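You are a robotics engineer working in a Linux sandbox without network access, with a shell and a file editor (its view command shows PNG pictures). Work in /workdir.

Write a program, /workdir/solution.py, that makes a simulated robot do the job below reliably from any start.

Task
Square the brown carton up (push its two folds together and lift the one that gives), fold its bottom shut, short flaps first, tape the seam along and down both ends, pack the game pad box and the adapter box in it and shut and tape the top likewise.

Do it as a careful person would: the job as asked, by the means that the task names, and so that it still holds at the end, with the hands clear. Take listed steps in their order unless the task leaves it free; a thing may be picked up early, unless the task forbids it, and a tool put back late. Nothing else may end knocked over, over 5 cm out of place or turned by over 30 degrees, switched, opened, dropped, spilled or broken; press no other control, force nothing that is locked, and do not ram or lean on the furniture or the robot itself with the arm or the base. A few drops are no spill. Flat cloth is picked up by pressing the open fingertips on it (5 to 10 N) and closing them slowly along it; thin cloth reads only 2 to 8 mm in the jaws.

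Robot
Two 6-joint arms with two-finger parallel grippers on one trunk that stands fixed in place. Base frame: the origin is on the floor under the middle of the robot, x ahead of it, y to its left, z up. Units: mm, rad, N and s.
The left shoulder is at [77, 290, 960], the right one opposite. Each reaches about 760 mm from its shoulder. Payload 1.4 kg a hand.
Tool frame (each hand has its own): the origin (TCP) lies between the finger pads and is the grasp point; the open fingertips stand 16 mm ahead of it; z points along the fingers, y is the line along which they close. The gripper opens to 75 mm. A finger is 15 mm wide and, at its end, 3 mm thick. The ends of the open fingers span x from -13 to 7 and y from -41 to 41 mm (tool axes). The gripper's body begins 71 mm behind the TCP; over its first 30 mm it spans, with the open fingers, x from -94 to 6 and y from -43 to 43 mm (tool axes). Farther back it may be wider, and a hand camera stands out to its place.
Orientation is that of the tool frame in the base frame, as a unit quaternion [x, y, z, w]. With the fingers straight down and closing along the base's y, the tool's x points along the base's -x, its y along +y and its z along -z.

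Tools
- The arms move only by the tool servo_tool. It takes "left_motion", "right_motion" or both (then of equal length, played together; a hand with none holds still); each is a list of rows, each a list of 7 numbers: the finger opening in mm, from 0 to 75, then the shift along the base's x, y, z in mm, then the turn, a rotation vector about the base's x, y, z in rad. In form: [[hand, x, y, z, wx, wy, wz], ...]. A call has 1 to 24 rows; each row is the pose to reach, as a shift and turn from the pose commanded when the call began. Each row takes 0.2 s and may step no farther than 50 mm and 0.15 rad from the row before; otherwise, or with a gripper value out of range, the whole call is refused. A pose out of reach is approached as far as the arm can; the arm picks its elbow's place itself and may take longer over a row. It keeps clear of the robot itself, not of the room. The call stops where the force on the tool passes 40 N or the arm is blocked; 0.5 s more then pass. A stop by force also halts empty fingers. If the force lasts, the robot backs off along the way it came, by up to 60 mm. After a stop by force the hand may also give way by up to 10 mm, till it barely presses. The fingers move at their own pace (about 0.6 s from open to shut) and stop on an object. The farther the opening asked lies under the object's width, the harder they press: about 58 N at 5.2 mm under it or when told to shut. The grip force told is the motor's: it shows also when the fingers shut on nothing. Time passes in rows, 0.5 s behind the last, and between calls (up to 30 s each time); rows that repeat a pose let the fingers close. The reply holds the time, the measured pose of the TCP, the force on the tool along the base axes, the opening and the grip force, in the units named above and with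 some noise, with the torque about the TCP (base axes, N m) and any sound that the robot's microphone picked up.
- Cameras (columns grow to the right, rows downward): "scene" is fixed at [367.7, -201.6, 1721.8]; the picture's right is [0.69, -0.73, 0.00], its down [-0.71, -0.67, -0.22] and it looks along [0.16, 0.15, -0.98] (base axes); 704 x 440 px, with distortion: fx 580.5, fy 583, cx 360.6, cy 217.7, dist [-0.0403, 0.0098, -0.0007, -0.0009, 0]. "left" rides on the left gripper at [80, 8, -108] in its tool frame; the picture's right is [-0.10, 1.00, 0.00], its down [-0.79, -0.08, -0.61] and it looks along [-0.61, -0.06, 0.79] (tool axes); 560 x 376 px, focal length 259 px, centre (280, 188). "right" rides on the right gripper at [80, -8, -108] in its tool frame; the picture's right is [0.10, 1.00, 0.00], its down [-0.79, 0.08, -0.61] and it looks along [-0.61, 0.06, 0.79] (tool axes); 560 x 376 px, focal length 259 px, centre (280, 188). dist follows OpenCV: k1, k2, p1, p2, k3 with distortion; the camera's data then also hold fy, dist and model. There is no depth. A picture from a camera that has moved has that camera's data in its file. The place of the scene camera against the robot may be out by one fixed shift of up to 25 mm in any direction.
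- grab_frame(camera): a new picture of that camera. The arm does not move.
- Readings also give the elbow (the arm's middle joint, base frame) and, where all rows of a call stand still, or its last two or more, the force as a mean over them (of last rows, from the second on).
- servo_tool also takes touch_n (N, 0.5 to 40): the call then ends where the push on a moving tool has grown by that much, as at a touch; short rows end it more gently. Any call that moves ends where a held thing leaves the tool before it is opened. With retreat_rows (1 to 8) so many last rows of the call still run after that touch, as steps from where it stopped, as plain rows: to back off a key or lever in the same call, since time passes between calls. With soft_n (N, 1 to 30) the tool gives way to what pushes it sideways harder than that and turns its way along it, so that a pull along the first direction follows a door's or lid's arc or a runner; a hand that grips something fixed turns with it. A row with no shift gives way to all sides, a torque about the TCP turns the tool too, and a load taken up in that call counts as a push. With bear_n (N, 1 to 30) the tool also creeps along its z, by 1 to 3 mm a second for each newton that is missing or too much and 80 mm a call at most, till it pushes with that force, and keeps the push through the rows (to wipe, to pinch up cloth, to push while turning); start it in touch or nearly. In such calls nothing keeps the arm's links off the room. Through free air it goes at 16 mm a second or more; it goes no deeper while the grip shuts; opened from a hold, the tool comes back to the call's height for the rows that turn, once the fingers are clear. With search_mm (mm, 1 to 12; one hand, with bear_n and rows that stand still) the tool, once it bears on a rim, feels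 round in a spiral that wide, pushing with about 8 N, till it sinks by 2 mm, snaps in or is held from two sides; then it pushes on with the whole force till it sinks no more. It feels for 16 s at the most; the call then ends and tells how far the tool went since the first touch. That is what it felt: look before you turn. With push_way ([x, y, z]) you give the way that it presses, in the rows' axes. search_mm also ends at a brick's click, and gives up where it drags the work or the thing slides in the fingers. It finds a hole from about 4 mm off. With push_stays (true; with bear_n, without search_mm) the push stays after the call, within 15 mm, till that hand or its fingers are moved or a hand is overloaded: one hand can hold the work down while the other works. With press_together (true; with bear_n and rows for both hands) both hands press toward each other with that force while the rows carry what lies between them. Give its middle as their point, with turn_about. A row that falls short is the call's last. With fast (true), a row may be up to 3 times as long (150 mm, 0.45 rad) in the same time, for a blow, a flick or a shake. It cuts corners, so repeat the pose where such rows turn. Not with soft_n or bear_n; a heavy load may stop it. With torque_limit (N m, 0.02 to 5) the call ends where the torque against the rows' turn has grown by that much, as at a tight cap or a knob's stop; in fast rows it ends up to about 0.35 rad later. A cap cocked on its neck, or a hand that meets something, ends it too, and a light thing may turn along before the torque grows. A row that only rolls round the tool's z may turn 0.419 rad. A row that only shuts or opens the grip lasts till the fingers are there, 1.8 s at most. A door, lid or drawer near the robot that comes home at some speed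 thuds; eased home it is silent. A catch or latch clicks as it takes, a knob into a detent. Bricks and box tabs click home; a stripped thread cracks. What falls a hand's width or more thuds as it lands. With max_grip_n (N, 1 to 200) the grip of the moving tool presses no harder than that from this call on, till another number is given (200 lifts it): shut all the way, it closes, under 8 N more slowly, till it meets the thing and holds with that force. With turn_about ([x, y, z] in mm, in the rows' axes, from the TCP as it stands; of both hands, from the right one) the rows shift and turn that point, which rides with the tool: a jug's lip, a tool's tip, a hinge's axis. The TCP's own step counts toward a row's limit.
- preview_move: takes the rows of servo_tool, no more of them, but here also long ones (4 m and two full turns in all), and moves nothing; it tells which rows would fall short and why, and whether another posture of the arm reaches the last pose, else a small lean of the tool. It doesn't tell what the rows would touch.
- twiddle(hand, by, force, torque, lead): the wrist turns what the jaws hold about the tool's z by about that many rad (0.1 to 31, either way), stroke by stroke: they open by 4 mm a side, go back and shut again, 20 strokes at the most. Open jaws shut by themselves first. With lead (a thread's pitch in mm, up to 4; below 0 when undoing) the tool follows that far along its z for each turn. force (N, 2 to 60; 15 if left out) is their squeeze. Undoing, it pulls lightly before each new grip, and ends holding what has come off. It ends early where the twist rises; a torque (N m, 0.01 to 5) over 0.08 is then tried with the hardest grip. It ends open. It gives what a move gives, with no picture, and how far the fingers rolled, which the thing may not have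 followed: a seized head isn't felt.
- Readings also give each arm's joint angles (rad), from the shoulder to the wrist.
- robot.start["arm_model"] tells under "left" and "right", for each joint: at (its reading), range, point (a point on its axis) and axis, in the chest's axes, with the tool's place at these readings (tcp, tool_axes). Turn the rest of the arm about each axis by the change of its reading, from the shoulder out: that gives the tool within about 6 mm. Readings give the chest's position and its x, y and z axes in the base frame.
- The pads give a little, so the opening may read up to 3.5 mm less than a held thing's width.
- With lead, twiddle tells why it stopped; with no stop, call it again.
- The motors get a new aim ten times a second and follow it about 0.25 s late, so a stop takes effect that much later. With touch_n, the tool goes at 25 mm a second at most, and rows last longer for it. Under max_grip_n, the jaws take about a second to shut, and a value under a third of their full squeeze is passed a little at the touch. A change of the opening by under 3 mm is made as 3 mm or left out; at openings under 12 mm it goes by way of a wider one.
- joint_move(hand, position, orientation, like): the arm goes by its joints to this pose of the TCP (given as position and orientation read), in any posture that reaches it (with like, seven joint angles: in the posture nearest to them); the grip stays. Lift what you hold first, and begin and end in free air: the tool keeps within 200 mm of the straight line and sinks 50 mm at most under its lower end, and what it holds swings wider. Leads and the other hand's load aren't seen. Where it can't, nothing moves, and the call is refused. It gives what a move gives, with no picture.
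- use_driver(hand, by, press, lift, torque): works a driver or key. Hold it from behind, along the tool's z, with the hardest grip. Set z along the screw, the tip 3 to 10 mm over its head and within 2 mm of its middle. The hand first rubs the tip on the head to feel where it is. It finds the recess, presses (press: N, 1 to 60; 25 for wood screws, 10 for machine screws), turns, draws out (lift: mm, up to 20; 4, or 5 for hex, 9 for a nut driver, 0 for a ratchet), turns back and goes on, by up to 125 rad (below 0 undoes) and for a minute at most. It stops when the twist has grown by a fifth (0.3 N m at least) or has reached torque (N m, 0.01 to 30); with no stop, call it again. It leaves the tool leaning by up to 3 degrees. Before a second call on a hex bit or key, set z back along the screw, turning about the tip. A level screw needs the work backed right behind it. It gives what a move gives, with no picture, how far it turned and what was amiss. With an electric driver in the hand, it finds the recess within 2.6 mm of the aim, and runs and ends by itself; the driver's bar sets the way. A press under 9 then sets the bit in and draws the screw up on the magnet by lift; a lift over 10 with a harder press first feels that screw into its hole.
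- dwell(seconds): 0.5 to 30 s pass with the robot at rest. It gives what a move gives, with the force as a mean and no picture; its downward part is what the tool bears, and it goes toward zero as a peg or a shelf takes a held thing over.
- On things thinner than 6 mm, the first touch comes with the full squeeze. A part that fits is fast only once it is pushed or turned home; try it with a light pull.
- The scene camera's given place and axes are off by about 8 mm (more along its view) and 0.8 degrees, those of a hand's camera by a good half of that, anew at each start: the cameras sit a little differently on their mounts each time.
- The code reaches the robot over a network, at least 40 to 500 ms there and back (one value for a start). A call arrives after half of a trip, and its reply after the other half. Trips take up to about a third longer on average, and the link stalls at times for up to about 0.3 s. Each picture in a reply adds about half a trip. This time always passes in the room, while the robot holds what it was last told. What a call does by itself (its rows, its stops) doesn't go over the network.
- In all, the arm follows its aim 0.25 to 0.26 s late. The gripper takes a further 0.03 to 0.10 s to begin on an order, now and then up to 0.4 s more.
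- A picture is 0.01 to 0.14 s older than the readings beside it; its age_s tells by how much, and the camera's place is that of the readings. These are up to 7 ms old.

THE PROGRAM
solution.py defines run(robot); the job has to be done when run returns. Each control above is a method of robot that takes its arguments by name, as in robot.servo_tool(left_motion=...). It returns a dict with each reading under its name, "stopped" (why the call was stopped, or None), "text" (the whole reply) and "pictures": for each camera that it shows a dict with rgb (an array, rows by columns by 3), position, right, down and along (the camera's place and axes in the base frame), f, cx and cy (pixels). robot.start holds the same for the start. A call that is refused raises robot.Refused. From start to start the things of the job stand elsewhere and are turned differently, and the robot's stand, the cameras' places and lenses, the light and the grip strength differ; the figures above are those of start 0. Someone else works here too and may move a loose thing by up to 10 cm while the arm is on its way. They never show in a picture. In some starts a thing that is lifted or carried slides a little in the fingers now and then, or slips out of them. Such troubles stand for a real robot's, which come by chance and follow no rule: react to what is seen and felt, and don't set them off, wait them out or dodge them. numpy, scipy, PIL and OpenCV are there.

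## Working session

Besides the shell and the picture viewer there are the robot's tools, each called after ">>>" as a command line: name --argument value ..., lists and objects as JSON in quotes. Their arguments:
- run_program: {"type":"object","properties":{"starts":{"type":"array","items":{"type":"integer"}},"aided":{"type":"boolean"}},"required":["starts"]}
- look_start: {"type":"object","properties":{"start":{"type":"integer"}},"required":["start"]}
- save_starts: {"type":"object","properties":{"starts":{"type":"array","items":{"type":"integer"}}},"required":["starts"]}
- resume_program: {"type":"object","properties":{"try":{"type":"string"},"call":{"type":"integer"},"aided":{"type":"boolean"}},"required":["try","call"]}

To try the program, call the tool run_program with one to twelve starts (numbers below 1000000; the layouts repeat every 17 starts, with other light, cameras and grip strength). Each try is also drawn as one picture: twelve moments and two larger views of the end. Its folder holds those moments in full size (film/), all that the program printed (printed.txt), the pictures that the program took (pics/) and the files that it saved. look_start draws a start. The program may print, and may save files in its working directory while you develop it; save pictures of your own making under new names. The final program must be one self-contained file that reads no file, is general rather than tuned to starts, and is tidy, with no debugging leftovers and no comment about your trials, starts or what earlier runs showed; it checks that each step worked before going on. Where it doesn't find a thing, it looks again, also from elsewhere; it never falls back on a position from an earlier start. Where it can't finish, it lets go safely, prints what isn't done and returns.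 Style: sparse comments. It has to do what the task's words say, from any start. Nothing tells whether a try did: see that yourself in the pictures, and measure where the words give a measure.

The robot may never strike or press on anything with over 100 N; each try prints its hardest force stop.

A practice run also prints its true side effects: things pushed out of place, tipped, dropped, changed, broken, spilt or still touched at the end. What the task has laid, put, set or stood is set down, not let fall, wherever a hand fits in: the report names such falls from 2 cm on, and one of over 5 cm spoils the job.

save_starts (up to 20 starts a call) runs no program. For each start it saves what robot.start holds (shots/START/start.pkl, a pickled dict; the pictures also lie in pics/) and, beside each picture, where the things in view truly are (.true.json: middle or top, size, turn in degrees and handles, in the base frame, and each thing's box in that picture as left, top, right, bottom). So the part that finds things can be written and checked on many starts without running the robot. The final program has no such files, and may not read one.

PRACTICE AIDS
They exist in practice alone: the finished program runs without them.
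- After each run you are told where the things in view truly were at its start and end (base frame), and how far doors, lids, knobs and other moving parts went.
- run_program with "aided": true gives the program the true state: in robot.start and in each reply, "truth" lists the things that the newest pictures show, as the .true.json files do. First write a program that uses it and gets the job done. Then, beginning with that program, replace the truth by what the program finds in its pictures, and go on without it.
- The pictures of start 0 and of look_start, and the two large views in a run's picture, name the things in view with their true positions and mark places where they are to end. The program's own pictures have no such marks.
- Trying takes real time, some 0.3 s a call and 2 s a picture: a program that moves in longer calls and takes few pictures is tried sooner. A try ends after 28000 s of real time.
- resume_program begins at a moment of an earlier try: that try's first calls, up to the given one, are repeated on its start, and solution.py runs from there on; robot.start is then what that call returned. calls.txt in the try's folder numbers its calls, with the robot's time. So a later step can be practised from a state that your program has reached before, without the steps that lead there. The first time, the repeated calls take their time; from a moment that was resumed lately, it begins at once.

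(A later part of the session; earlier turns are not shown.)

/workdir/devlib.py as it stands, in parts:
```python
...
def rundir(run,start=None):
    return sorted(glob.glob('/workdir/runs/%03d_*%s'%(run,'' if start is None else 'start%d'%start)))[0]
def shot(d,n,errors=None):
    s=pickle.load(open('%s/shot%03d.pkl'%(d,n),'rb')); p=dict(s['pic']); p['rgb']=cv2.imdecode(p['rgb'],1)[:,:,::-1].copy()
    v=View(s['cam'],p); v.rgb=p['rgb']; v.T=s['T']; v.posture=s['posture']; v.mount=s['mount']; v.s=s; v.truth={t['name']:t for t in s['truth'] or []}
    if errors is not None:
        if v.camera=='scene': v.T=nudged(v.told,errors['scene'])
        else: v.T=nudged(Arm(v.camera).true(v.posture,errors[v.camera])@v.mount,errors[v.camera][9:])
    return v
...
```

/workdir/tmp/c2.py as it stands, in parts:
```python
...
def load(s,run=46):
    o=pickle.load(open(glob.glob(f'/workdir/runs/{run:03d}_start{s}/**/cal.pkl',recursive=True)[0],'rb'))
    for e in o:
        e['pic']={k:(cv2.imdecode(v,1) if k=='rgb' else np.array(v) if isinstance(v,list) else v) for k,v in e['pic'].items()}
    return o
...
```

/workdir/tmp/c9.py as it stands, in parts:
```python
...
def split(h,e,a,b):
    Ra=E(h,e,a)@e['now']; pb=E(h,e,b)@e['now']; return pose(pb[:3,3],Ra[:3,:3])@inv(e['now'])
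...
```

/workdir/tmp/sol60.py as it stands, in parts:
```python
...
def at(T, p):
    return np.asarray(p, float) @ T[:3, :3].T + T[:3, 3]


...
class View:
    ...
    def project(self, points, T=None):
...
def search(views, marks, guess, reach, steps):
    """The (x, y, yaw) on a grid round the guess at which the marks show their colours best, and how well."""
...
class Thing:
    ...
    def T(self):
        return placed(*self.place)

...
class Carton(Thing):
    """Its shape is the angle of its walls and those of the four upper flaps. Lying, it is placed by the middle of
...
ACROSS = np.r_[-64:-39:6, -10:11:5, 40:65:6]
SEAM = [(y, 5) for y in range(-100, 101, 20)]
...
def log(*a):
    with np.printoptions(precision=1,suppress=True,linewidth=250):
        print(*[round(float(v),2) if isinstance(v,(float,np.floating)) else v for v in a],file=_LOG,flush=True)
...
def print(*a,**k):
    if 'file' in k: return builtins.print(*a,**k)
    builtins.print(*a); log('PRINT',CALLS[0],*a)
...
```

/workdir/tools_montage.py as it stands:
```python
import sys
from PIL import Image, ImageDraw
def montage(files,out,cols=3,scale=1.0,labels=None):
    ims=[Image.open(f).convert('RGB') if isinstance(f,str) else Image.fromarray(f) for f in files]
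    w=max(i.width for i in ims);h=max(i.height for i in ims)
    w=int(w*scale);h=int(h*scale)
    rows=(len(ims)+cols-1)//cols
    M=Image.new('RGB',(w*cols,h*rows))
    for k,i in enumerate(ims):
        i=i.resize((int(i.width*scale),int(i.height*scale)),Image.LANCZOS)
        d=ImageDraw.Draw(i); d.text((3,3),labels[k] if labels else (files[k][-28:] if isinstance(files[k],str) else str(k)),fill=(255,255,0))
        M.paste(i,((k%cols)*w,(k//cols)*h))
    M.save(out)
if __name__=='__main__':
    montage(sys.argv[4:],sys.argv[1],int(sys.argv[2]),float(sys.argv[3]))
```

View /workdir/runs/065_start124/film.png

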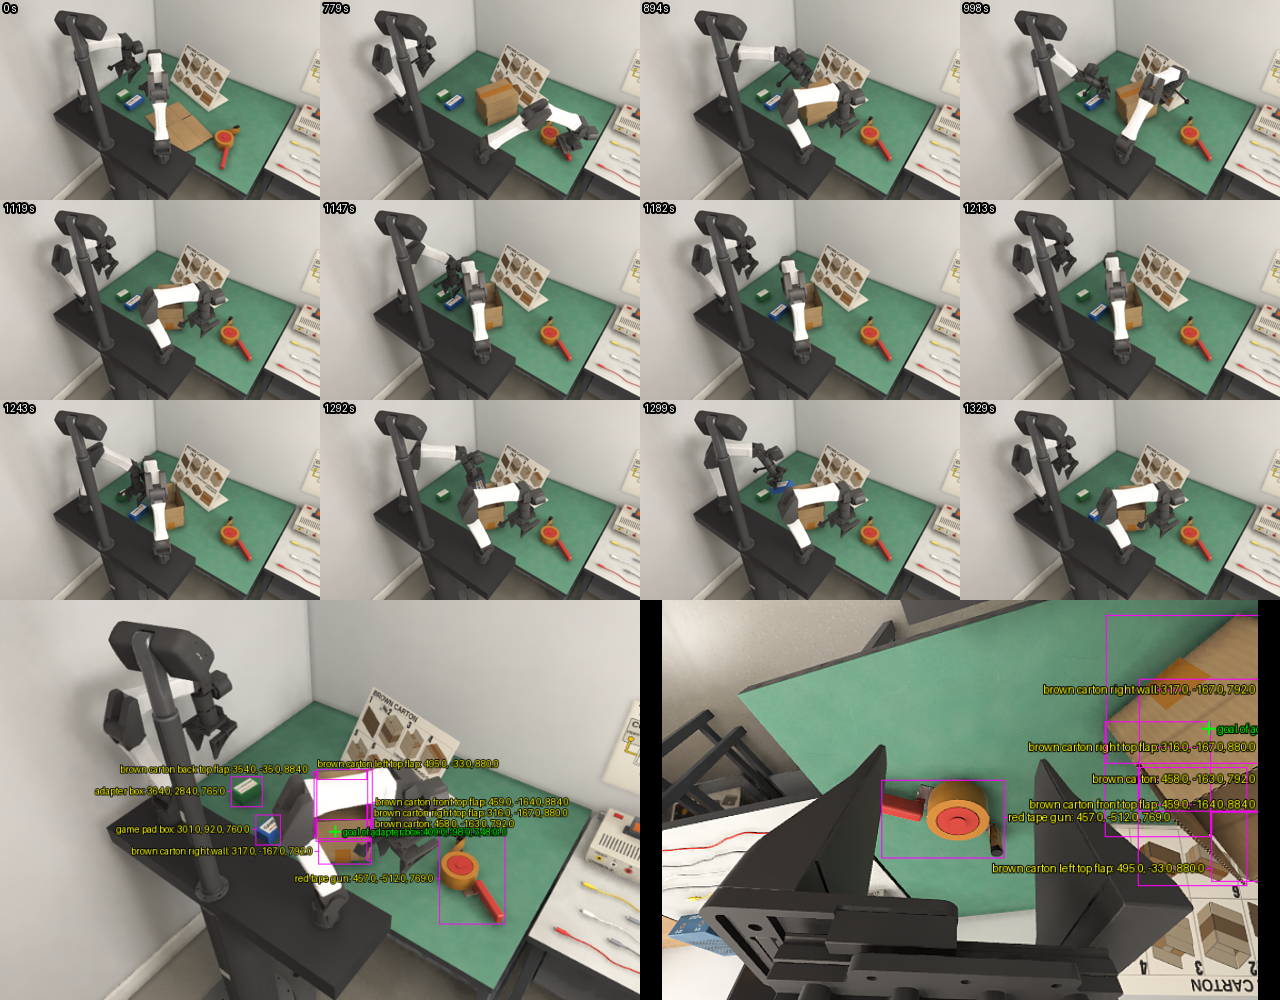

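```bash
cd /workdir && grep -E "calibrated|locate|room" runs/065_start124/log.txt | cut -c1-200 | head -50; cat devlib.py | head -60
```

```text
calibrated [ 382.8 -104.1  -21.2] [ 52 157 179 157 154 137  83 154 110  87 120 127  58  87 189  78  99 129 117 106 104  52]
   locate tape gun ['scene'] [ 427.  -477.2   13.4] shown 0.31 bare 0.16 unsure [9.2 3.4 1.3] 21
   locate tape gun ['scene'] [ 379.9 -483.1   17.5] shown 0.92 bare 0.0 unsure [2.6 1.3 0.7] 60
   locate tape gun ['right', 'scene'] [ 418.9 -493.4    4.4] shown 0.27 bare 0.29 unsure [3.  1.5 1.3] 12
   locate tape gun ['right', 'scene'] [ 376.  -484.2   17.3] shown 0.95 bare 0.0 unsure [0.4 0.3 0.3] 199
   locate game pad box ['scene'] [449.4 158.6  -1.5] shown 0.26 bare 0.48 unsure [8.  6.  5.7] 4
   locate game pad box ['scene'] [342.2 163.2  -4.1] shown 0.84 bare 0.09 unsure [2.7 1.9 2.8] 36
   locate game pad box ['left', 'scene'] [442.8 171.2  -2.1] shown 0.18 bare 0.73 unsure [5.8 2.6 2.9] 23
   locate game pad box ['left', 'scene'] [345.5 176.4  -3.8] shown 0.98 bare 0.2 unsure [0.4 0.3 0.4] 184
   locate adapter box ['scene'] [440. 230.   0.] shown 0.0 bare 1.0 unsure [12. 12.  6.] 0
   locate adapter box ['scene'] [343.2 258.8  16.1] shown 0.66 bare 0.3 unsure [3.4 3.9 5.1] 18
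   locate adapter box ['left', 'scene'] [440. 230.   0.] shown 0.0 bare 0.97 unsure [12. 12.  6.] 0
   locate adapter box ['left', 'scene'] [387.1  53.8  46.8] shown 0.4 bare 0.15 unsure [2.1 2.4 5. ] 8
   locate adapter box ['left', 'left', 'scene'] [430.2 229.8   1. ] shown 0.06 bare 0.93 unsure [ 4.5 12.   5.9] 1
   locate adapter box ['left', 'left', 'scene'] [350.  281.4  -7.3] shown 0.8 bare 0.33 unsure [0.3 0.3 0.6] 198
   locate adapter box ['left', 'left', 'scene'] [444.6 230.6  -0.5] shown 0.0 bare 1.0 unsure [3.3 5.  5.6] 2
   locate adapter box ['left', 'left', 'scene'] [620.7  20.4  42.4] shown 0.4 bare 0.27 unsure [3.  3.7 5.4] 6
   locate adapter box ['left', 'left', 'scene'] [444.6 230.8  -0.5] shown 0.0 bare 1.0 unsure [3.3 5.  5.6] 2
   locate adapter box ['left', 'left', 'scene'] [622.4  18.9  46.3] shown 0.4 bare 0.23 unsure [3.4 4.  5.6] 8
   locate adapter box ['left', 'left', 'scene'] [430.4 230.    0.7] shown 0.4 bare 0.79 unsure [ 3.2 12.   5.5] 4
   locate adapter box ['left', 'left', 'scene'] [619.2  24.9  45.2] shown 0.4 bare 0.31 unsure [3.  3.4 5.6] 10
calibrated [ 382.3 -106.3  -21.1] [ 51 126 108 167  91  98 116  43 112  99 141  98 114 124 128 141 164 101 119 121  61  50]
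   locate tape gun ['scene'] [ 379.3 -485.2   17.5] shown 0.9 bare 0.0 unsure [2.6 1.3 0.7] 60
   locate tape gun ['scene'] [ 379.2 -485.3   17.5] shown 0.92 bare 0.0 unsure [2.6 1.3 0.7] 60
   locate tape gun ['right', 'scene'] [ 376.7 -481.9   19.4] shown 0.9 bare 0.0 unsure [0.6 0.6 0.5] 132
   locate game pad box ['scene'] [341.1 160.9  -3.4] shown 0.82 bare 0.11 unsure [2.7 1.9 2.8] 37
   locate game pad box ['scene'] [341.  160.4  -3.7] shown 0.84 bare 0.09 unsure [2.7 1.9 2.8] 35
   locate game pad box ['left', 'scene'] [342.8 175.3  -3.7] shown 0.96 bare 0.23 unsure [0.4 0.3 0.4] 177
   locate adapter box ['scene'] [440. 230.   0.] shown 0.0 bare 1.0 unsure [12. 12.  6.] 0
   locate adapter box ['scene'] [339.8 250.4 -41.8] shown 0.5 bare 0.41 unsure [3.4 3.6 4.4] 18
   locate adapter box ['left', 'scene'] [440. 230.   0.] shown 0.0 bare 0.99 unsure [12. 12.  6.] 0
   locate adapter box ['left', 'scene'] [404.6  72.9  50.8] shown 0.4 bare 0.22 unsure [2.3 1.8 3.8] 8
   locate adapter box ['left', 'left', 'scene'] [440. 230.   0.] shown 0.0 bare 0.99 unsure [12. 12.  6.] 0
   locate adapter box ['left', 'left', 'scene'] [347.5 279.3  -7.4] shown 0.98 bare 0.28 unsure [0.3 0.3 0.6] 235
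room 192.0 480.0 -712.0 [640. -58. -18.] 0.94
   locate carton ['scene'] [ 381.8 -106.5  -20.8    2.     0.     0.     0.     0. ] shown 0.66 bare 0.0 unsure [1.8 1.5 0.7] 49
   locate carton ['scene'] [ 382.4 -107.   -20.8    2.     0.     0.     0.     0. ] shown 0.48 bare 0.04 unsure [1.3 1.6 0.6] 72
   locate carton ['scene'] [422.5 -81.8  -3.4   2.    0.    0.    0.    0. ] shown 0.64 bare 0.04 unsure [1.5 1.1 0.4] 93
   locate carton ['scene'] [422.4 -82.   -3.4   2.    0.    0.    0.    0. ] shown 0.65 bare 0.04 unsure [1.5 1.1 0.5] 94
   locate carton ['scene'] [ 413.  -146.6   -4.7   90.8    0.     0.     0.     0. ] shown 0.46 bare 0.0 unsure [3.5 3.3 2.1] 28
   locate carton ['scene'] [ 393.5 -134.1  -26.1   92.4    0.     0.     0.     0. ] shown 0.46 bare 0.0 unsure [10.9  6.2  3.2] 8
   locate carton ['scene'] [ 415.3 -146.7   -6.3   62.6    0.     0.     0.     0. ] shown 0.46 bare 0.0 unsure [3.6 2.6 1.9] 33
   locate carton ['scene'] [ 414.1 -146.9   -6.9   62.2    0.     0.     0.     0. ] shown 0.47 bare 0.0 unsure [3.4 2.5 1.9] 34
   locate carton ['scene'] [ 412.4 -154.3   -4.3   25.     0.     0.     0.     0. ] shown 0.48 bare 0.37 unsure [ 5.4 12.   4.3] 9
   locate carton ['scene'] [430.3 -55.4 -17.8  23.7   0.    0.    0.    0. ] shown 0.51 bare 0.03 unsure [10.4 11.2  2.6] 10
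   locate carton ['scene'] [ 412.6 -154.2   -4.9    2.     0.     0.     0.     0. ] shown 0.46 bare 0.39 unsure [ 6.1 12.   4.3] 8
   locate carton ['scene'] [509.6 -47.5 -30.2   2.    0.    0.    0.    0. ] shown 0.53 bare 0.08 unsure [8.4 8.9 2.5] 7
   locate carton ['left', 'scene'] [ 411.8 -142.3   -3.6   89.7    0.     0.     0.     0. ] shown 0.72 bare 0.0 unsure [3.2 0.7 1.3] 38
   locate carton ['left', 'scene'] [ 394.9 -140.6   -5.    90.1    0.     0.     0.     0. ] shown 0.74 bare 0.03 unsure [2.  0.6 0.7] 46
   locate carton ['left', 'scene'] [ 419.1 -143.6   -5.4   61.8    0.     0.     0.     0. ] shown 0.66 bare 0.02 unsure [5.7 1.  1.4] 37
import sys,glob,pickle,os,numpy as np,cv2
sys.path.insert(0,'/workdir')
src=''.join(open(f).read() for f in sorted(glob.glob('/workdir/prog/*.py')))
exec(compile(src,'prog','exec'),globals())
def log(*a):
    with np.printoptions(precision=1,suppress=True,linewidth=220):
        print(*[round(float(v),2) if isinstance(v,(float,np.floating)) else v for v in a])
from tools_montage import montage
def rundir(run,start=None):
    return sorted(glob.glob('/workdir/runs/%03d_*%s'%(run,'' if start is None else 'start%d'%start)))[0]
def shot(d,n,errors=None):
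    s=pickle.load(open('%s/shot%03d.pkl'%(d,n),'rb')); p=dict(s['pic']); p['rgb']=cv2.imdecode(p['rgb'],1)[:,:,::-1].copy()
    v=View(s['cam'],p); v.rgb=p['rgb']; v.T=s['T']; v.posture=s['posture']; v.mount=s['mount']; v.s=s; v.truth={t['name']:t for t in s['truth'] or []}
    if errors is not None:
        if v.camera=='scene': v.T=nudged(v.told,errors['scene'])
        else: v.T=nudged(Arm(v.camera).true(v.posture,errors[v.camera])@v.mount,errors[v.camera][9:])
    return v
def shots(d,errors=None): return [shot(d,int(f[-7:-4]),errors) for f in sorted(glob.glob(d+'/shot*.pkl'))]
def draw(v,blocks,colour=(255,0,255),scale=1,im=None):
    im=cv2.resize(v.rgb,None,fx=scale,fy=scale,interpolation=cv2.INTER_CUBIC) if im is None else im
    for c in (v.project(blocks)+0.5)*scale-0.5:
        for a,b in EDGES: cv2.line(im,tuple(np.round(c[a]*16).astype(int).clip(-1e6,1e6).astype(int).tolist()),tuple(np.round(c[b]*16).clip(-1e6,1e6).astype(int).tolist()),colour,1,cv2.LINE_AA,4)
    return im
PAL=np.array([(150,150,150),(40,110,90),(200,150,80),(40,60,220),(20,200,40),(255,230,0),(255,0,0),(0,0,0)],np.uint8)
```

```bash
cd /workdir && cat tools_montage.py; ./p <<'E' | grep -v locate
d=rundir(65,124); import re
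S=[shot(d,n) for n in (0,3,25,27)]
last=sorted(glob.glob(d+'/shot*.pkl'))
ims=[]
v=S[0]; ims+= [v.rgb, PAL[v.kind]]
v2=shot(rundir(65,125),0); ims+=[v2.rgb,PAL[v2.kind]]
H=[np.hstack(ims[:2]),np.hstack(ims[2:])]
cv2.imwrite('tmp/a.png',np.vstack(H)[:,:,::-1])
for v in (S[0],v2): print(v.told[:3,3].round(), v.f, v.rgb.shape, (v.T[:3,3]-v.told[:3,3]).round())
E
```

```text
import sys
from PIL import Image, ImageDraw
def montage(files,out,cols=3,scale=1.0,labels=None):
    ims=[Image.open(f).convert('RGB') if isinstance(f,str) else Image.fromarray(f) for f in files]
    w=max(i.width for i in ims);h=max(i.height for i in ims)
    w=int(w*scale);h=int(h*scale)
    rows=(len(ims)+cols-1)//cols
    M=Image.new('RGB',(w*cols,h*rows))
    for k,i in enumerate(ims):
        i=i.resize((int(i.width*scale),int(i.height*scale)),Image.LANCZOS)
        d=ImageDraw.Draw(i); d.text((3,3),labels[k] if labels else (files[k][-28:] if isinstance(files[k],str) else str(k)),fill=(255,255,0))
        M.paste(i,((k%cols)*w,(k//cols)*h))
    M.save(out)
if __name__=='__main__':
    montage(sys.argv[4:],sys.argv[1],int(sys.argv[2]),float(sys.argv[3]))
[-539. -797. 1949.] [580.5 583. ] (440, 704, 3) [0. 0. 0.]
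[ 258. -202. 1715.] [580.5 583. ] (440, 704, 3) [0. 0. 0.]
```

View /workdir/tmp/a.png

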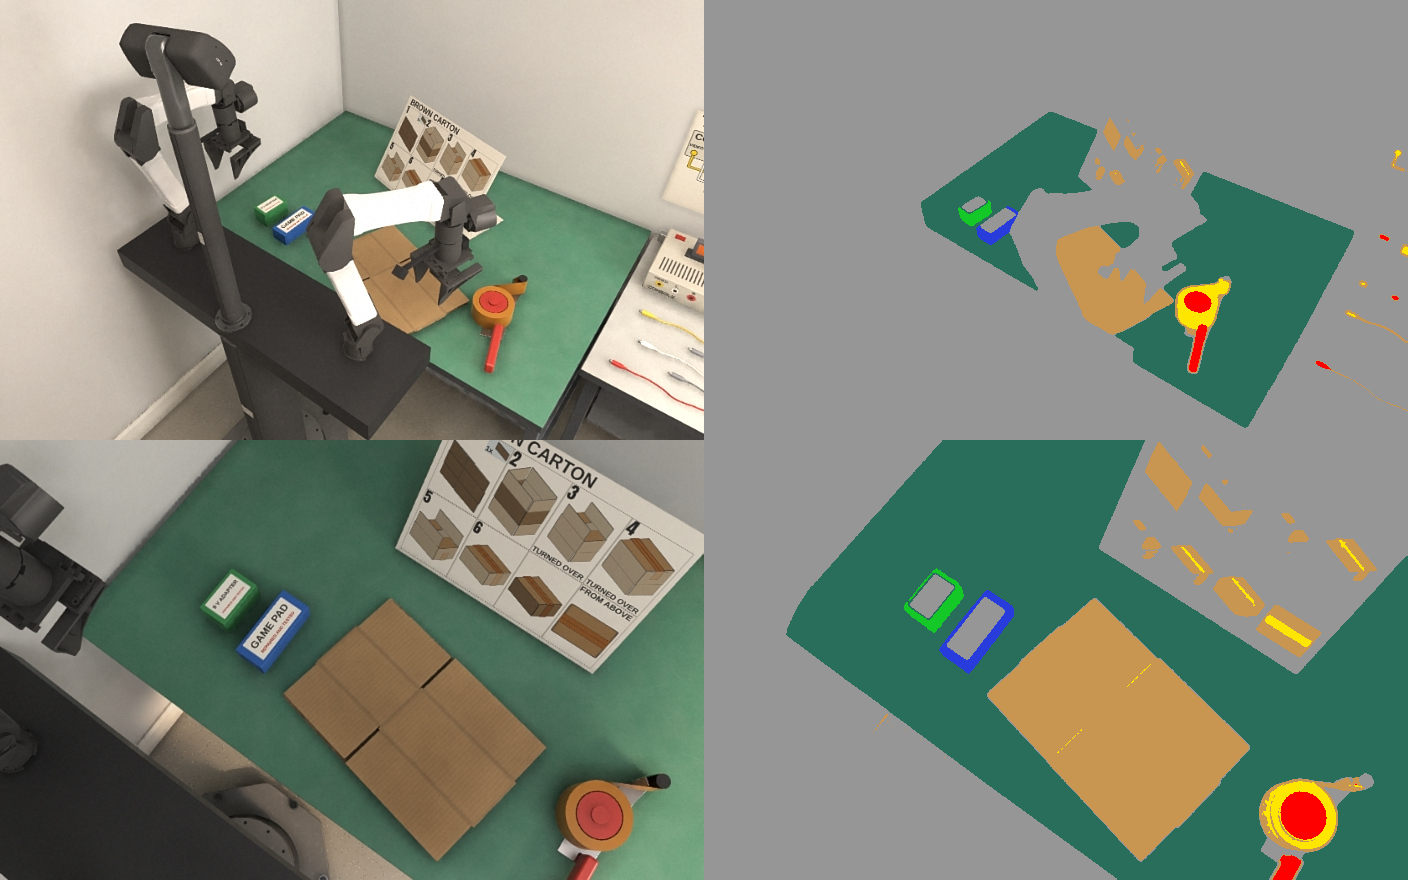

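```bash
cd /workdir && ./p <<'E' | grep -v locate
import re,json
seen={}
for f in sorted(glob.glob('runs/*/shot000.pkl')):
    n=int(re.search(r'start(\d+)',f)[1])
    if n in seen: continue
    s=pickle.load(open(f,'rb'))
    if s['cam']=='scene': seen[n]=np.round(s['pic']['position']).astype(int)
for f in glob.glob('shots/*/start.pkl'):
    n=int(f.split('/')[1]); seen.setdefault(n,np.round(pickle.load(open(f,'rb'))['pictures']['scene']['position']).astype(int))
print(len(seen))
for l in range(17): print(l,' '.join('%d:%s'%(n,','.join(map(str,p))) for n,p in sorted(seen.items()) if n%17==l))
E
ls shots | tr '\n' ' '
```

```text
76
0 0:368,-202,1722 51:339,31,1726 102:335,-324,1684 119:362,-314,1692
1 1:320,-22,1698 35:395,69,1700 52:400,-27,1712 103:430,166,1680 120:337,-336,1657
2 2:-108,-110,2051 36:27,-43,1728 53:66,-67,1742 104:128,-54,1759 121:129,-258,1740
3 3:330,-207,1734 54:309,-245,1723 105:336,-317,1707 122:211,-393,2033
4 4:350,164,1689 38:275,-154,1744 55:175,105,2024 106:338,-71,1762 123:351,183,1684
5 5:101,38,1696 39:320,242,1703 56:-336,-784,1478 107:127,111,2064 124:-539,-797,1949
6 6:298,113,1692 57:322,-586,1518 108:322,-357,1659 125:258,-202,1715
7 7:398,54,1724 41:361,103,1709 58:415,123,1711 109:383,130,1706 126:392,190,1688
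8 8:302,-292,1692 42:307,-264,1702 59:217,-108,1718 110:331,-296,1694 127:226,134,1714
9 9:283,-40,1761 60:230,-703,1388 111:269,-109,1719 128:210,-116,1741
10 10:305,319,1651 44:261,-40,1727 61:274,150,1695 112:223,-304,1677 129:156,197,1655
11 11:285,-296,1694 62:30,121,1974 113:308,-228,1675 130:256,-26,1688
12 12:226,-217,1710 63:96,-248,2040 114:309,-605,1520 131:59,244,2040
13 13:350,-261,1694 47:304,-93,1724 64:395,-324,1675 115:325,-229,1700
14 14:270,194,1689 65:290,230,1680 116:303,196,1694 133:266,226,1677
15 15:298,-133,1717 66:144,-142,1686 100:286,194,1692 117:120,273,2004 134:223,-235,1696
16 16:205,-849,1752 67:279,159,1701 101:301,-95,1732 118:310,-149,1729
0 1 10 11 12 13 14 15 16 2 3 4 5 6 7 8 9 
```

>>> save_starts --starts '[141,158,175,192,209,226,138,155,172,135,152,169,142,159,145,162,148,165,140,147]'

```text
shots/141: start.pkl, pics/000_scene.true.json, pics/000_right.true.json, pics/000_left.true.json
shots/158: start.pkl, pics/000_scene.true.json, pics/000_right.true.json, pics/000_left.true.json
shots/175: start.pkl, pics/000_scene.true.json, pics/000_right.true.json, pics/000_left.true.json
shots/192: start.pkl, pics/000_scene.true.json, pics/000_right.true.json, pics/000_left.true.json
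shots/209: start.pkl, pics/000_scene.true.json, pics/000_right.true.json, pics/000_left.true.json
shots/226: start.pkl, pics/000_scene.true.json, pics/000_right.true.json, pics/000_left.true.json
shots/138: start.pkl, pics/000_scene.true.json, pics/000_right.true.json, pics/000_left.true.json
shots/155: start.pkl, pics/000_scene.true.json, pics/000_right.true.json, pics/000_left.true.json
shots/172: start.pkl, pics/000_scene.true.json, pics/000_right.true.json, pics/000_left.true.json
shots/135: start.pkl, pics/000_scene.true.json, pics/000_right.true.json, pics/000_left.true.json
shots/152: start.pkl, pics/000_scene.true.json, pics/000_right.true.json, pics/000_left.true.json
shots/169: start.pkl, pics/000_scene.true.json, pics/000_right.true.json, pics/000_left.true.json
shots/142: start.pkl, pics/000_scene.true.json, pics/000_right.true.json, pics/000_left.true.json
shots/159: start.pkl, pics/000_scene.true.json, pics/000_right.true.json, pics/000_left.true.json
shots/145: start.pkl, pics/000_scene.true.json, pics/000_right.true.json, pics/000_left.true.json
shots/162: start.pkl, pics/000_scene.true.json, pics/000_right.true.json, pics/000_left.true.json
shots/148: start.pkl, pics/000_scene.true.json, pics/000_right.true.json, pics/000_left.true.json
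shots/165: start.pkl, pics/000_scene.true.json, pics/000_right.true.json, pics/000_left.true.json
shots/140: start.pkl, pics/000_scene.true.json, pics/000_right.true.json, pics/000_left.true.json
shots/147: start.pkl, pics/000_scene.true.json, pics/000_right.true.json, pics/000_left.true.json
```

```bash
cd /workdir; sed -n '/== seal call/,/== turn/p' runs/065_start124/log.txt | grep -v -E "easiest|heard|fold (left|right)" | cut -c1-175 | sed -n 1,200p | awk 'NR>8' | grep -E -v "^@-?[0-9]" | head -90
```

```text
   confirm tape gun 0.03
   lift tape gun [ 1.5 -1.4  0.6]
  #111 lB=92.2 lW=88.5 rB=92 rW=88.5 [319, -69, 871] y-95.0 t90
   locate tape gun ['scene'] [ 438.9 -506.4   54.6] shown 0.81 bare 0.0 unsure [2.5 2.2 1.3] 35
   locate tape gun ['scene'] [ 438.6 -506.5   54.8] shown 0.81 bare 0.0 unsure [2.5 2.2 1.1] 36
  #113 lB=92.2 lW=88.5 rB=92 rW=88.5 [319, -69, 871] y-95.0 t90
   locate tape gun ['right', 'scene'] [ 433.1 -501.    55.7] shown 0.92 bare 0.02 unsure [0.4 0.5 0.4] 140
  #114 lB=92.2 lW=88.5 rB=92 rW=88.5 [319, -69, 871] y-95.0 t90
   locate carton ['scene'] [381.9 -87.7  -4.8  89.9  -2.7  86.    5.6  86. ] shown 0.39 bare 0.0 unsure [2.9 2.2 1.3] 50
  #115 lB=92.2 lW=88.5 rB=92 rW=88.5 [319, -69, 871] y-95.0 t90
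   locate carton ['scene'] [381.4 -88.2  -4.7  89.9  -3.   86.    5.3  86. ] shown 0.4 bare 0.01 unsure [2.8 2.  1.3] 51
  #116 lB=92.2 lW=88.5 rB=92 rW=88.5 [319, -69, 871] y-95.0 t90
   locate carton ['scene'] [384.4 -86.1  -4.8  90.4  -3.3  86.    6.1  86. ] shown 0.53 bare 0.01 unsure [2.2 1.6 1.4] 67
carry [384.4 -86.1  -4.8] [455. -80.  63.] [0.8, -1, 0]
  pinch 2.49
  #117 lB=92 lW=88.2 rB=91.7 rW=88.2 [380, -138, 871] y-41.0 t90
   locate carton ['scene'] [418.3 -83.1  49.2  88.3  -3.3  86.    7.5  86. ] shown 0.47 bare 0.02 unsure [2.7 2.3 2.6] 31
   locate carton ['scene'] [ 535.1 -158.    44.8   90.5   -3.3   86.     6.1   86. ] shown 0.57 bare 0.07 unsure [10.8 10.3  5.9] 0
  #119 lB=92 lW=88.2 rB=91.7 rW=88.2 [380, -138, 871] y-41.0 t90
   locate carton ['left', 'scene'] [421.2 -80.6  48.6  90.1   0.1  86.    8.4  86. ] shown 0.81 bare 0.0 unsure [1.4 1.5 1.1] 89
  #120 lB=92 lW=88.2 rB=91.7 rW=88.2 [380, -138, 871] y-41.0 t90
   locate carton ['scene'] [417.9 -83.2  48.9  88.6   0.1  86.    8.8  86. ] shown 0.42 bare 0.09 unsure [2.6 2.2 2.6] 35
carry [421.2 -80.6  48.6] [455. -80.  63.] [1, 1, 0]
  pinch 2.33
  #121 lB=92 lW=88.1 rB=91.6 rW=88.1 [424, -155, 871] y-27.0 t90
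   locate carton ['scene'] [448.  -90.8  62.9  87.5   0.1  86.    7.5  86. ] shown 0.49 bare 0.0 unsure [2.4 1.8 2.2] 51
   locate carton ['scene'] [462.6 -56.5  39.8  91.7   0.1  86.    8.4  86. ] shown 0.54 bare 0.12 unsure [6.3 5.7 3.2] 55
  #123 lB=92 lW=88.1 rB=91.6 rW=88.1 [424, -155, 871] y-27.0 t90
   locate carton ['left', 'scene'] [451.3 -86.9  62.3  88.3  -0.3  86.    7.2  86. ] shown 0.76 bare 0.01 unsure [1.  1.  0.8] 118
  #124 lB=92 lW=88.1 rB=91.6 rW=88.1 [424, -155, 871] y-27.0 t90
   locate carton ['scene'] [446.3 -91.   63.7  87.9  -0.3  86.    6.2  86. ] shown 0.27 bare 0.0 unsure [2.7 1.8 1.9] 46
  #125 bB=52.8 fT=1.8 lB=92 lW=87.6 rB=91.6 rW=87.6 [418, -174, 871] y-26.0 t90
   locate carton ['scene'] [ 443.8 -109.    65.5   86.4   -0.3   86.    52.    86. ] shown 0.54 bare 0.04 unsure [2.4 1.6 2. ] 50
   locate carton ['scene'] [ 432.  -110.2   47.3   92.    -0.3   86.    52.    86. ] shown 0.59 bare 0.14 unsure [4.1 3.  4.2] 29
  #126 bB=52.8 fT=1.8 lB=92 lW=87.6 rB=91.6 [418, -174, 871] y-26.0 t90
   locate carton ['scene'] [ 443.4 -112.4   63.8   88.    -0.3   86.    52.    86. ] shown 0.39 bare 0.03 unsure [2.8 3.2 2.9] 34
   locate carton ['scene'] [ 442.  -114.5   64.5   87.8   -0.3   86.    52.    86. ] shown 0.4 bare 0.0 unsure [2.9 3.4 3.3] 24
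  #128 bB=52.8 fT=1.8 lB=92 lW=87.6 rB=91.6 rW=87.6 [418, -174, 871] y-26.0 t90
   locate carton ['left', 'scene'] [ 446.2 -101.6   63.9   87.6    1.8   86.    52.1   86. ] shown 0.99 bare 0.04 unsure [0.7 0.6 0.3] 108
  #129 bB=52.8 fT=1.8 lB=92 lW=87.6 rB=91.6 rW=87.6 [418, -174, 871] y-26.0 t90
   locate carton ['scene'] [ 443.  -109.7   66.    86.1    1.8   86.    52.1   86. ] shown 0.52 bare 0.02 unsure [2.3 1.5 1.7] 54
  #130 bB=52.7 fB=90.3 fT=2.1 lB=92 lW=87.8 rB=91.6 rW=87.8 [428, -171, 871] y-26.0 t90
   locate carton ['scene'] [ 451.6 -106.4   67.5   86.1   90.    86.    52.1   86. ] shown 0.53 bare 0.0 unsure [2.5 1.6 2.1] 47
   locate carton ['scene'] [452.2 -94.6  49.3  90.1  90.   86.   52.1  86. ] shown 0.58 bare 0.12 unsure [4.  4.7 4.2] 22
  #131 bB=52.7 fB=90.3 fT=2.1 lB=92 lW=87.8 rB=91.6 rW=87.8 [428, -171, 871] y-26.0 t90
   locate carton ['scene'] [ 451.5 -106.4   67.1   86.    90.    86.    52.1   86. ] shown 0.53 bare 0.01 unsure [2.5 1.6 2. ] 48
   locate carton ['scene'] [452.  -98.6  50.5  91.2  90.   86.   52.1  86. ] shown 0.58 bare 0.11 unsure [3.7 3.4 4. ] 27
  #133 bB=52.7 fB=90.3 fT=2.1 lB=91.9 lW=87.8 rB=91.6 rW=87.8 [428, -171, 871] y-26.0 t90
   locate carton ['left', 'scene'] [ 452.8 -100.6   64.1   87.3   90.    86.    52.    85.9] shown 0.85 bare 0.02 unsure [1.1 0.8 0.6] 117
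  #134 bB=52.7 fB=90.3 fT=2.2 lB=91.9 lW=87.8 rB=91.6 rW=87.8 [428, -171, 871] y-26.0 t90
   locate carton ['scene'] [ 452.3 -105.8   67.    86.3   90.    86.    52.    85.9] shown 0.53 bare 0.02 unsure [2.4 1.6 2. ] 49
straddle [-7.2 78.9 13.4]
  #135 bB=90.3 fB=90.3 fT=2 lB=91.9 lW=87.8 rB=91.6 rW=87.8 [428, -171, 871] y-26.0 t90
   locate tape gun ['scene', 'right'] [ 435.8 -506.3   54.6] shown 0.84 bare 0.01 unsure [0.2 0.2 0.1] 165
   confirm tape gun 0.04
   lift tape gun [ 1.7 -2.4  6.1]
  #138 bB=90.3 fB=90.3 fT=1.8 lB=91.9 lW=87.8 rB=91.6 rW=87.8 [428, -171, 871] y-26.0 t90
   locate carton ['scene'] [ 452.6 -105.    66.5   86.6   90.    86.    90.    85.9] shown 0.47 bare 0.0 unsure [2.6 2.4 2.9] 41
@sight [ 1.7 -1.1  9.8] [88 53]
@sight [ 0.8 -2.6  8.8] [77 51]
  #141 bB=90.4 fB=90.3 lB=91.9 lW=87.7 [429, -170, 871] y-25.0 t90
   locate carton ['scene'] [ 451.3 -106.1   67.7   85.8   90.    86.    90.1   85.9] shown 0.98 bare 0.0 unsure [1.8 1.3 1.4] 76
  #142 bB=90.4 fB=90.3 lB=91.9 lW=87.7 [429, -170, 871] y-25.0 t90
   tape scene (-100, 5) [50 65 64 67 66 67 66 67 65 65 65]
   places left end 200
   tape left (113.0, -18) [63 52 49 46]
   places right end 7
   tape right (-113.0, -18) [-99 -99 -99 -99]
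   tape right (-113.0, -18) [23  1 40 40]
PRINT 422 Trying to seal: tape is missing on the right end.
FAILED call 422 seal:require(bare is None, f"tape is missing 
  #146 bB=90.4 fB=90.3 lB=91.9 lW=87.7 rB=91.5 [429, -170, 871] y-25.0 t90
   recentre left [ 0.8 -1.9 -0.1] [ 0.9 -0.3  0.8]
   recentre right [ 0.4  0.4 -2. ] [ 1.  -0.3  1.2]
  withdrawn 432 False
  #149 bB=90.4 fB=90.3 lB=91.9 lW=87.7 [429, -170, 871] y-25.0 t90
   locate tape gun ['scene'] [ 445.8 -510.1   54.7] shown 0.94 bare 0.0 unsure [2.2 1.7 1.1] 46
   locate tape gun ['scene'] [ 446.3 -510.2   54.7] shown 0.94 bare 0.0 unsure [2.2 1.7 1.1] 46
  #151 bB=90.4 fB=90.3 lB=91.9 lW=87.7 [429, -170, 871] y-25.0 t90
   locate tape gun ['right', 'scene'] [ 442.2 -509.4   55.6] shown 0.95 bare 0.0 unsure [0.4 0.5 0.4] 159
  #152 bB=90.4 fB=90.3 lB=91.9 lW=87.7 [429, -170, 871] y-25.0 t90
   locate carton ['scene'] [ 451.1 -109.    66.    86.    90.    86.    90.1   85.9] shown 0.4 bare 0.0 unsure [2.7 3.4 3.2] 30
   locate carton ['scene'] [ 451.1 -109.    66.    86.    90.    86.    90.1   85.9] shown 0.4 bare 0.0 unsure [2.7 3.4 3.2] 30
  #154 bB=90.4 fB=90.3 lB=91.9 lW=87.7 [429, -170, 871] y-25.0 t90
   locate carton ['left', 'scene'] [ 449.4 -107.1   67.2   86.2   90.    86.    90.6   85.9] shown 0.76 bare 0.0 unsure [1.5 2.4 2. ] 64
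  #155 bB=90.4 fB=90.3 lB=91.9 lW=87.7 [429, -170, 871] y-25.0 t90
   locate carton ['scene'] [ 450.8 -109.4   65.8   86.3   90.    86.    90.7   85.9] shown 0.4 bare 0.0 unsure [2.7 3.5 3.1] 27
   locate carton ['scene'] [ 451.9 -109.4   66.    86.    90.    86.    90.7   85.9] shown 0.41 bare 0.0 unsure [2.9 3.5 3.2] 27
  #157 bB=90.4 fB=90.3 lB=91.9 lW=87.7 rW=87.7 [429, -170, 871] y-25.0 t90
   locate carton ['left', 'scene'] [455.7 -95.9  65.   87.4  90.9  86.1  90.6  85.6] shown 0.75 bare 0.01 unsure [0.6 0.5 0.4] 126
```

```bash
cd /workdir && ./p <<'E' | grep -v locate
for n in sorted(int(f.split('/')[1]) for f in glob.glob('shots/*/start.pkl')):
    if n>20: print(n,n%17,np.round(pickle.load(open('shots/%d/start.pkl'%n,'rb'))['pictures']['scene']['position']).astype(int),end=' | ')
print()
# scene calibration error per start: where the scene camera (as calibrated) places things vs the hand cameras
import re
for d in sorted(glob.glob('runs/06[45]_*')):
    st=pickle.load(open(d+'/ckpt_square.pkl','rb'))['state']
    e=st['job']['scene_errors']; print(d[-3:],np.round(e[:3]),np.round(np.degrees(e[3:]),1),[l for l in open(d+'/log.txt') if l.startswith('calibrated')][-1].split('] [')[1][:12],end=' | ')
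E
sed -n '/== pad call/,$p' runs/065_start124/log.txt | grep -v -E "easiest|heard" | cut -c1-175 | head -40
```

```text
135 16 [ 286  207 1687] | 138 2 [ 151 -764 1411] | 140 4 [ 173 -674 1834] | 141 5 [-143 -522 1334] | 142 6 [ 321  -16 1714] | 145 9 [ 190 -302 1668] | 147 11 [ 187  171 2011] | 148 12 [ 243  -63 1732] | 152 16 [ 298 -314 1691] | 155 2 [  90   20 1744] | 158 5 [ 246  123 1725] | 159 6 [ 309 -242 1693] | 162 9 [  78  188 2056] | 165 12 [ 128 -140 1698] | 169 16 [ 274 -143 1724] | 172 2 [ 331 -657 1560] | 175 5 [-178 -672 1741] | 192 5 [ 135  150 2060] | 209 5 [  32 -656 1352] | 226 5 [ 186   63 1721] | 
110 [-6.  8. -9.] [ 0.4 -0.4  0.3] 262 126  69  | 111 [  8. -11. -10.] [ 0.5 -0.2  0. ] 259  98 139  | 112 [ 5.  4. -1.] [ 0.3 -0.9 -0.1] 318 129  76  | 113 [ -4.  11. -16.] [-0.5 -0.7 -0.1] 346 178 149  | 114 [ 3. -2. 13.] [ 0.6 -0.2 -0. ] 191 131 143  | 115 [  2.   5. -21.] [-0.5 -0.7 -0.1] 316 134 186  | 116 [-6. -6. -1.] [0.5 0.2 0.6] 264 196 109  | 117 [-12.  -4.  -5.] [ 0.5  0.5 -0. ] 258 211 153  | 118 [-3. -2. -4.] [ 0.2 -0.2 -0. ] 314 126 169  | 119 [ 7.  8. -3.] [-0.1 -0.4  0.1] 314 141 145  | 120 [ -6.  12. -15.] [ 0.4 -0.8  0.2] 290 145 170  | 121 [ 9. -9.  0.] [-0.2  0.5 -0.7] 216 113  52  | 122 [  2. -13.  -9.] [ 0.5 -0.3  0. ] 258 125 150  | 123 [  0.  -7. -14.] [ 0.1  0.6 -0.7] 245 109 168  | 124 [-9.  4.  1.] [-0.  -0.4  0.4]  51 126 108  | 125 [-2. -7. -1.] [-0.1 -0.1  0.5] 348 184 119  | 126 [ 5. -2. 10.] [ 0.2  0.1 -0. ] 256 105 192  | 127 [ -0.   1. -17.] [-0.2  0.2  0.2] 232 127  49  | 128 [  2.  -7. -14.] [-0.1 -0.4  0.4] 262 154 106  | 129 [ -8. -16.   4.] [ 0.4  0.6 -0.3] 293 185 132  | 130 [ 5.  3. -6.] [-0.5  0.6 -0.3] 284  99 190  | 131 [ -7. -18.  -7.] [ 0.5  0.9 -0.7] 259 176 102  | 133 [-4.  2.  2.] [ 0.4  1.  -0.3] 262 127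 140  | 134 [ 9. -3.  2.] [ 0.1 -0.3  0.6] 335 151 111  | 
== pad call 562 t 1053
  #206 lW=87.6 rB=90.5 rW=87.6 [448, -134, 792] y-136.0 t90
   locate carton ['scene'] [366.9 -85.5 -43.8  92.6  -0.8   3.5   2.6   1.6] shown 0.44 bare 0.0 unsure [5.3 4.  3.4] 47
   locate carton ['scene'] [366.9 -85.5 -43.8  92.6  -0.8   3.5   2.6   1.6] shown 0.44 bare 0.0 unsure [5.3 4.  3.4] 47
  #208 bB=90.3 fB=90.2 lB=90.7 lW=87.6 rB=90.5 rW=87.6 [448, -134, 792] y-136.0 t90
   locate carton ['left', 'scene'] [373.1 -83.8 -45.8  92.1  -0.5   4.3   2.1  -1.6] shown 0.8 bare 0.0 unsure [1.3 1.3 0.5] 120
  #209 lW=87.6 rB=90.5 rW=87.6 [448, -134, 792] y-136.0 t90
   locate game pad box ['scene'] [341.1 161.5  -3.1] shown 0.78 bare 0.15 unsure [2.7 2.  3.1] 37
   locate game pad box ['scene'] [340.5 160.9  -1.8] shown 0.84 bare 0.09 unsure [2.6 2.1 3.1] 35
  #211 bB=90.3 fB=90.2 lB=90.7 lW=87.6 rB=90.5 rW=87.6 [448, -134, 792] y-136.0 t90
   locate game pad box ['left', 'scene'] [344.  174.9  -3.7] shown 0.96 bare 0.24 unsure [0.4 0.3 0.4] 174
       [  0. ,   1. ,   0. ,   0. ],
       [ -0. ,   0. ,  -1. ,  36. ],
       [  0. ,   0. ,   0. ,   1. ]])) 0.0
  #212 bB=90.3 fB=90.2 lB=90.7 lW=87.6 rB=90.5 rW=87.6 [448, -134, 792] y-136.0 t90
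   locate game pad box ['scene', 'left'] [345.7 174.7  -3.7] shown 0.92 bare 0.21 unsure [0.2 0.2 0.3] 228
   confirm game pad box 0.12
   lift game pad box [0.9 1.2 1.1]
  #215 bB=90.3 fB=90.2 lB=90.7 lW=87.6 rB=90.5 rW=87.6 [448, -134, 792] y-136.0 t90
   locate carton ['scene'] [368.8 -86.3 -45.2  93.3  -0.5   4.3   1.9  -0.6] shown 0.42 bare 0.0 unsure [5.6 4.2 3.5] 36
   locate carton ['scene'] [378.7 -96.5 -53.8  93.8  -0.5   4.3   2.6  -1. ] shown 0.42 bare 0.02 unsure [3.2 2.6 1.8] 38
  #216 bB=90.3 fB=90.2 lB=90.7 lW=87.6 rB=90.5 rW=87.6 [448, -134, 792] y-136.0 t90
   locate carton ['scene'] [381.4 -94.6 -53.1  95.9  -0.5   4.2   3.   -0.6] shown 0.43 bare 0.01 unsure [3.6 3.  2. ] 41
  down [ 12.4  -7.7 -21.8] 55.2
PRINT 590 Trying to pad: the game pad box does not get down to the carton's floor.
FAILED call 590 put_in:require(arms.miss(left=inside(lane, 4, 0 < pack:put_in(job, box, lane) < pack_game_pad:pack(job, job.boxes[0], 42)
  #217 bB=90.3 fB=90.2 lB=90.7 lW=87.6 rB=90.5 rW=87.6 [460, -151, 792] y-145.0 t90
   recentre left [-0.1 -1.7  0.4] [0.6 0.5 1.2]
   recentre right [ 0.4  0.  -0.8] [ 1.1 -1.   1.3]
  withdrawn 606 False
  #220 rB=90.5 rW=87.6 [460, -151, 792] y-145.0 t90
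   locate carton ['scene'] [391.2 -99.  -55.8  96.6  -0.9   4.3   1.    0.1] shown 0.48 bare 0.0 unsure [2.4 2.  1.5] 51
  #221 bB=90.3 fB=90.2 lB=90.7 lW=87.6 rB=90.5 rW=87.6 [460, -151, 792] y-145.0 t90
   locate carton ['scene'] [392.6 -99.5 -56.3  97.2  -0.9   4.3   1.4   0.7] shown 0.48 bare 0.0 unsure [2.3 1.8 0.7] 81
carry [392.6 -99.5 -56.3] [380.  -80.  -41.3] [1, -1, 0]
  pinch 3.39
  #222 bB=90.2 fB=90.2 lB=90.7 lW=87.6 rB=90.5 rW=87.6 [460, -115, 792] y-132.0 t90
   locate carton ['scene'] [378.2 -75.8 -42.   97.3  -0.9   4.3   0.6   1.5] shown 0.47 bare 0.0 unsure [3.8 3.1 2. ] 49
   locate carton ['scene'] [380.3 -75.  -42.7  96.2  -0.9   4.3   1.2   1.5] shown 0.47 bare 0.0 unsure [4.1 2.9 2.3] 51
  #224 fB=90.2 lB=90.7 lW=87.6 rW=87.6 [460, -115, 792] y-132.0 t90
```

```bash
cd /workdir && sed -n '/== seal call/,/== turn/p' runs/065_start130/log.txt | grep -E "^@|tape |PRINT|SNAP|snap|places|straddle|locate carton" | cut -c1-150 | tail -n +9 | head -44; ./p <<'E' | grep -v locate
ims=[]
for st,call in ((124,422),(130,None)):
    d=rundir(65,st)
    if call is None: call=int([l for l in open(d+'/log.txt') if l.startswith('PRINT')][0].split()[1])
    S=[v for v in (pickle.load(open(f,'rb')) for f in sorted(glob.glob(d+'/shot*.pkl')))]
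    ks=[k for k,s in enumerate(S) if s['call']<=call][-3:]
    for k in ks:
        v=shot(d,k); c=Carton((0,0,0)); vars(c).update(v.s['state']['carton'])
        im=v.rgb.copy()
        for rows in (SEAM,[(-113,z) for z in (-18,-24,-30,-36)],[(113,z) for z in (-18,-24,-30,-36)]):
            for p in v.project(at(c.mouth,[[(x,y,z) for x in ACROSS] for y,z in rows])).reshape(-1,2): cv2.circle(im,tuple(np.round(p).astype(int).tolist()),0,(0,0,255),1)
        ims.append(im)
montage(ims,'tmp/a.png',3,0.8)
E
```

```text
   locate carton ['scene'] [396.3 -88.1  -5.7  89.1   1.   89.1  -0.3  87.3] shown 0.99 bare 0.0 unsure [0.9 0.5 0.5] 163
   locate carton ['scene'] [395.1 -88.   -5.8  89.5   1.4  89.5  -1.1  87.4] shown 0.64 bare 0.0 unsure [1.7 0.6 0.6] 111
   locate carton ['scene'] [425.3 -90.2  49.4  88.    0.8  89.6  -0.8  86.3] shown 0.67 bare 0.03 unsure [0.8 0.8 0.4] 129
   locate carton ['scene'] [424.9 -90.2  49.5  87.7   1.1  91.1  -0.9  85.1] shown 0.79 bare 0.04 unsure [0.6 0.6 0.5] 173
   locate carton ['scene'] [435.1 -88.1  63.1  87.6  -0.8  92.8   1.1  84.1] shown 0.87 bare 0.0 unsure [0.8 1.2 0.5] 156
   locate carton ['scene'] [435.7 -87.2  63.   87.6  -1.3  94.2   1.8  83.3] shown 0.98 bare 0.0 unsure [0.7 1.1 0.4] 176
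   locate carton ['scene'] [434.4 -98.2  62.8  87.8   1.1  94.7  54.2  82.8] shown 0.85 bare 0.0 unsure [0.6 0.5 0.4] 154
   locate carton ['scene'] [436.5 -96.8  62.7  87.3  90.   94.7  54.8  82.8] shown 0.33 bare 0.0 unsure [1.3 0.8 0.5] 69
straddle [-5.8 81.4 14.8]
   locate tape gun ['scene', 'right'] [ 434.2 -506.6   55.3] shown 0.68 bare 0.01 unsure [0.2 0.2 0.2] 193
   confirm tape gun 0.0
   lift tape gun [-0.2 -0.7 -0.7]
   locate carton ['scene'] [436.3 -96.6  62.5  87.6  90.   94.7  88.8  82.8] shown 0.66 bare 0.0 unsure [0.7 0.5 0.4] 126
@-95,40 [  0.3 -94.   39.3] [-0.2 -0.   0.1] 0 
@sight [ 0.2 -1.1  4.4] [117  47]
@-143,-46 [  -0.5 -141.3  -48.5] [-0.2 -0.1  0.4] 0 
@-125,-46 [  -4.  -127.2  -44.7] [ 0.4  7.1 -1.1] 1 
@-125,-12 [  -3.1 -119.9  -17.1] [-0.3  6.4  0.5] 2 
@-119,16 [   2.8 -112.2   16.3] [-0.5  0.1  0.2] 2 
@-104,14 [ -0.4 -97.8  13. ] [-0.  -0.4 -2.5] 2 
@-68,16 [ -4.3 -76.3  18.1] [-0.2  0.9 -8.5] 4 
@95,16 [-4.4 85.6 18.1] [-0.9  1.1 -7.9] 8 
@124,-10 [ -3.1 124.  -13.8] [ 0.7 -2.1 -0.5] 9 
@124,-11 [ -8.9 116.9 -13.7] [ 0.2 -5.6 -0.3] 10 
@124,-51 [ -7.1 117.6 -51.7] [-0.  -5.8 -0.8] 12 
@124,-51 [ -9.1 116.1 -54.8] [-0.4 -3.5 -0.1] 0 
   TEXT 240 482.1 ['heard: snap']
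@124,-51 [ -6.9 115.8 -57. ] [-2.6 -1.9  2. ] 1 SNAP
@132,-54 [  2.2 134.2 -52.3] [ 0.5 -0.6 -0.8] 1 SNAP
@160,-47 [  2.4 164.  -45.8] [ 0.5 -0.4 -0.7] 1 SNAP
@60,70 [ 4.  63.3 71.5] [-0.6 -0.   0.1] 1 SNAP
   locate carton ['scene'] [ 443.  -101.2   64.4   87.6   90.    94.7   87.2   82.8] shown 0.99 bare 0.01 unsure [0.6 0.5 0.4] 144
   tape scene (-100, 5) [69 63 62 54 44 29 18 16  5  0  4]
   places seam 200
   tape right (-100, 5) [-99 -99 -99 -99 -99 -99 -99 -99 -99 -99 -99]
PRINT 257 Trying to seal: tape is missing on the seam.
FAILED call 257 seal:require(bare is None, f"tape is missing 
   locate tape gun ['scene'] [ 443.3 -503.6   55.9] shown 0.77 bare 0.0 unsure [0.7 0.9 0.7] 93
   locate carton ['scene'] [ 443.  -101.2   64.4   87.7   89.9   94.7   85.8   82.8] shown 0.99 bare 0.0 unsure [0.7 0.5 0.4] 143
   locate carton ['scene'] [ 442.9 -101.2   64.4   87.7   89.9   94.7   84.4   82.8] shown 0.99 bare 0.01 unsure [0.7 0.5 0.4] 141
   tape scene (-100, 5) [68 64 61 56 47 43 35 27 19 12 13]
   places seam 200
   tape right (-100, 5) [-99 -99 -99 -99  71  69  68  64  62  60  67]
   places left end 200
```

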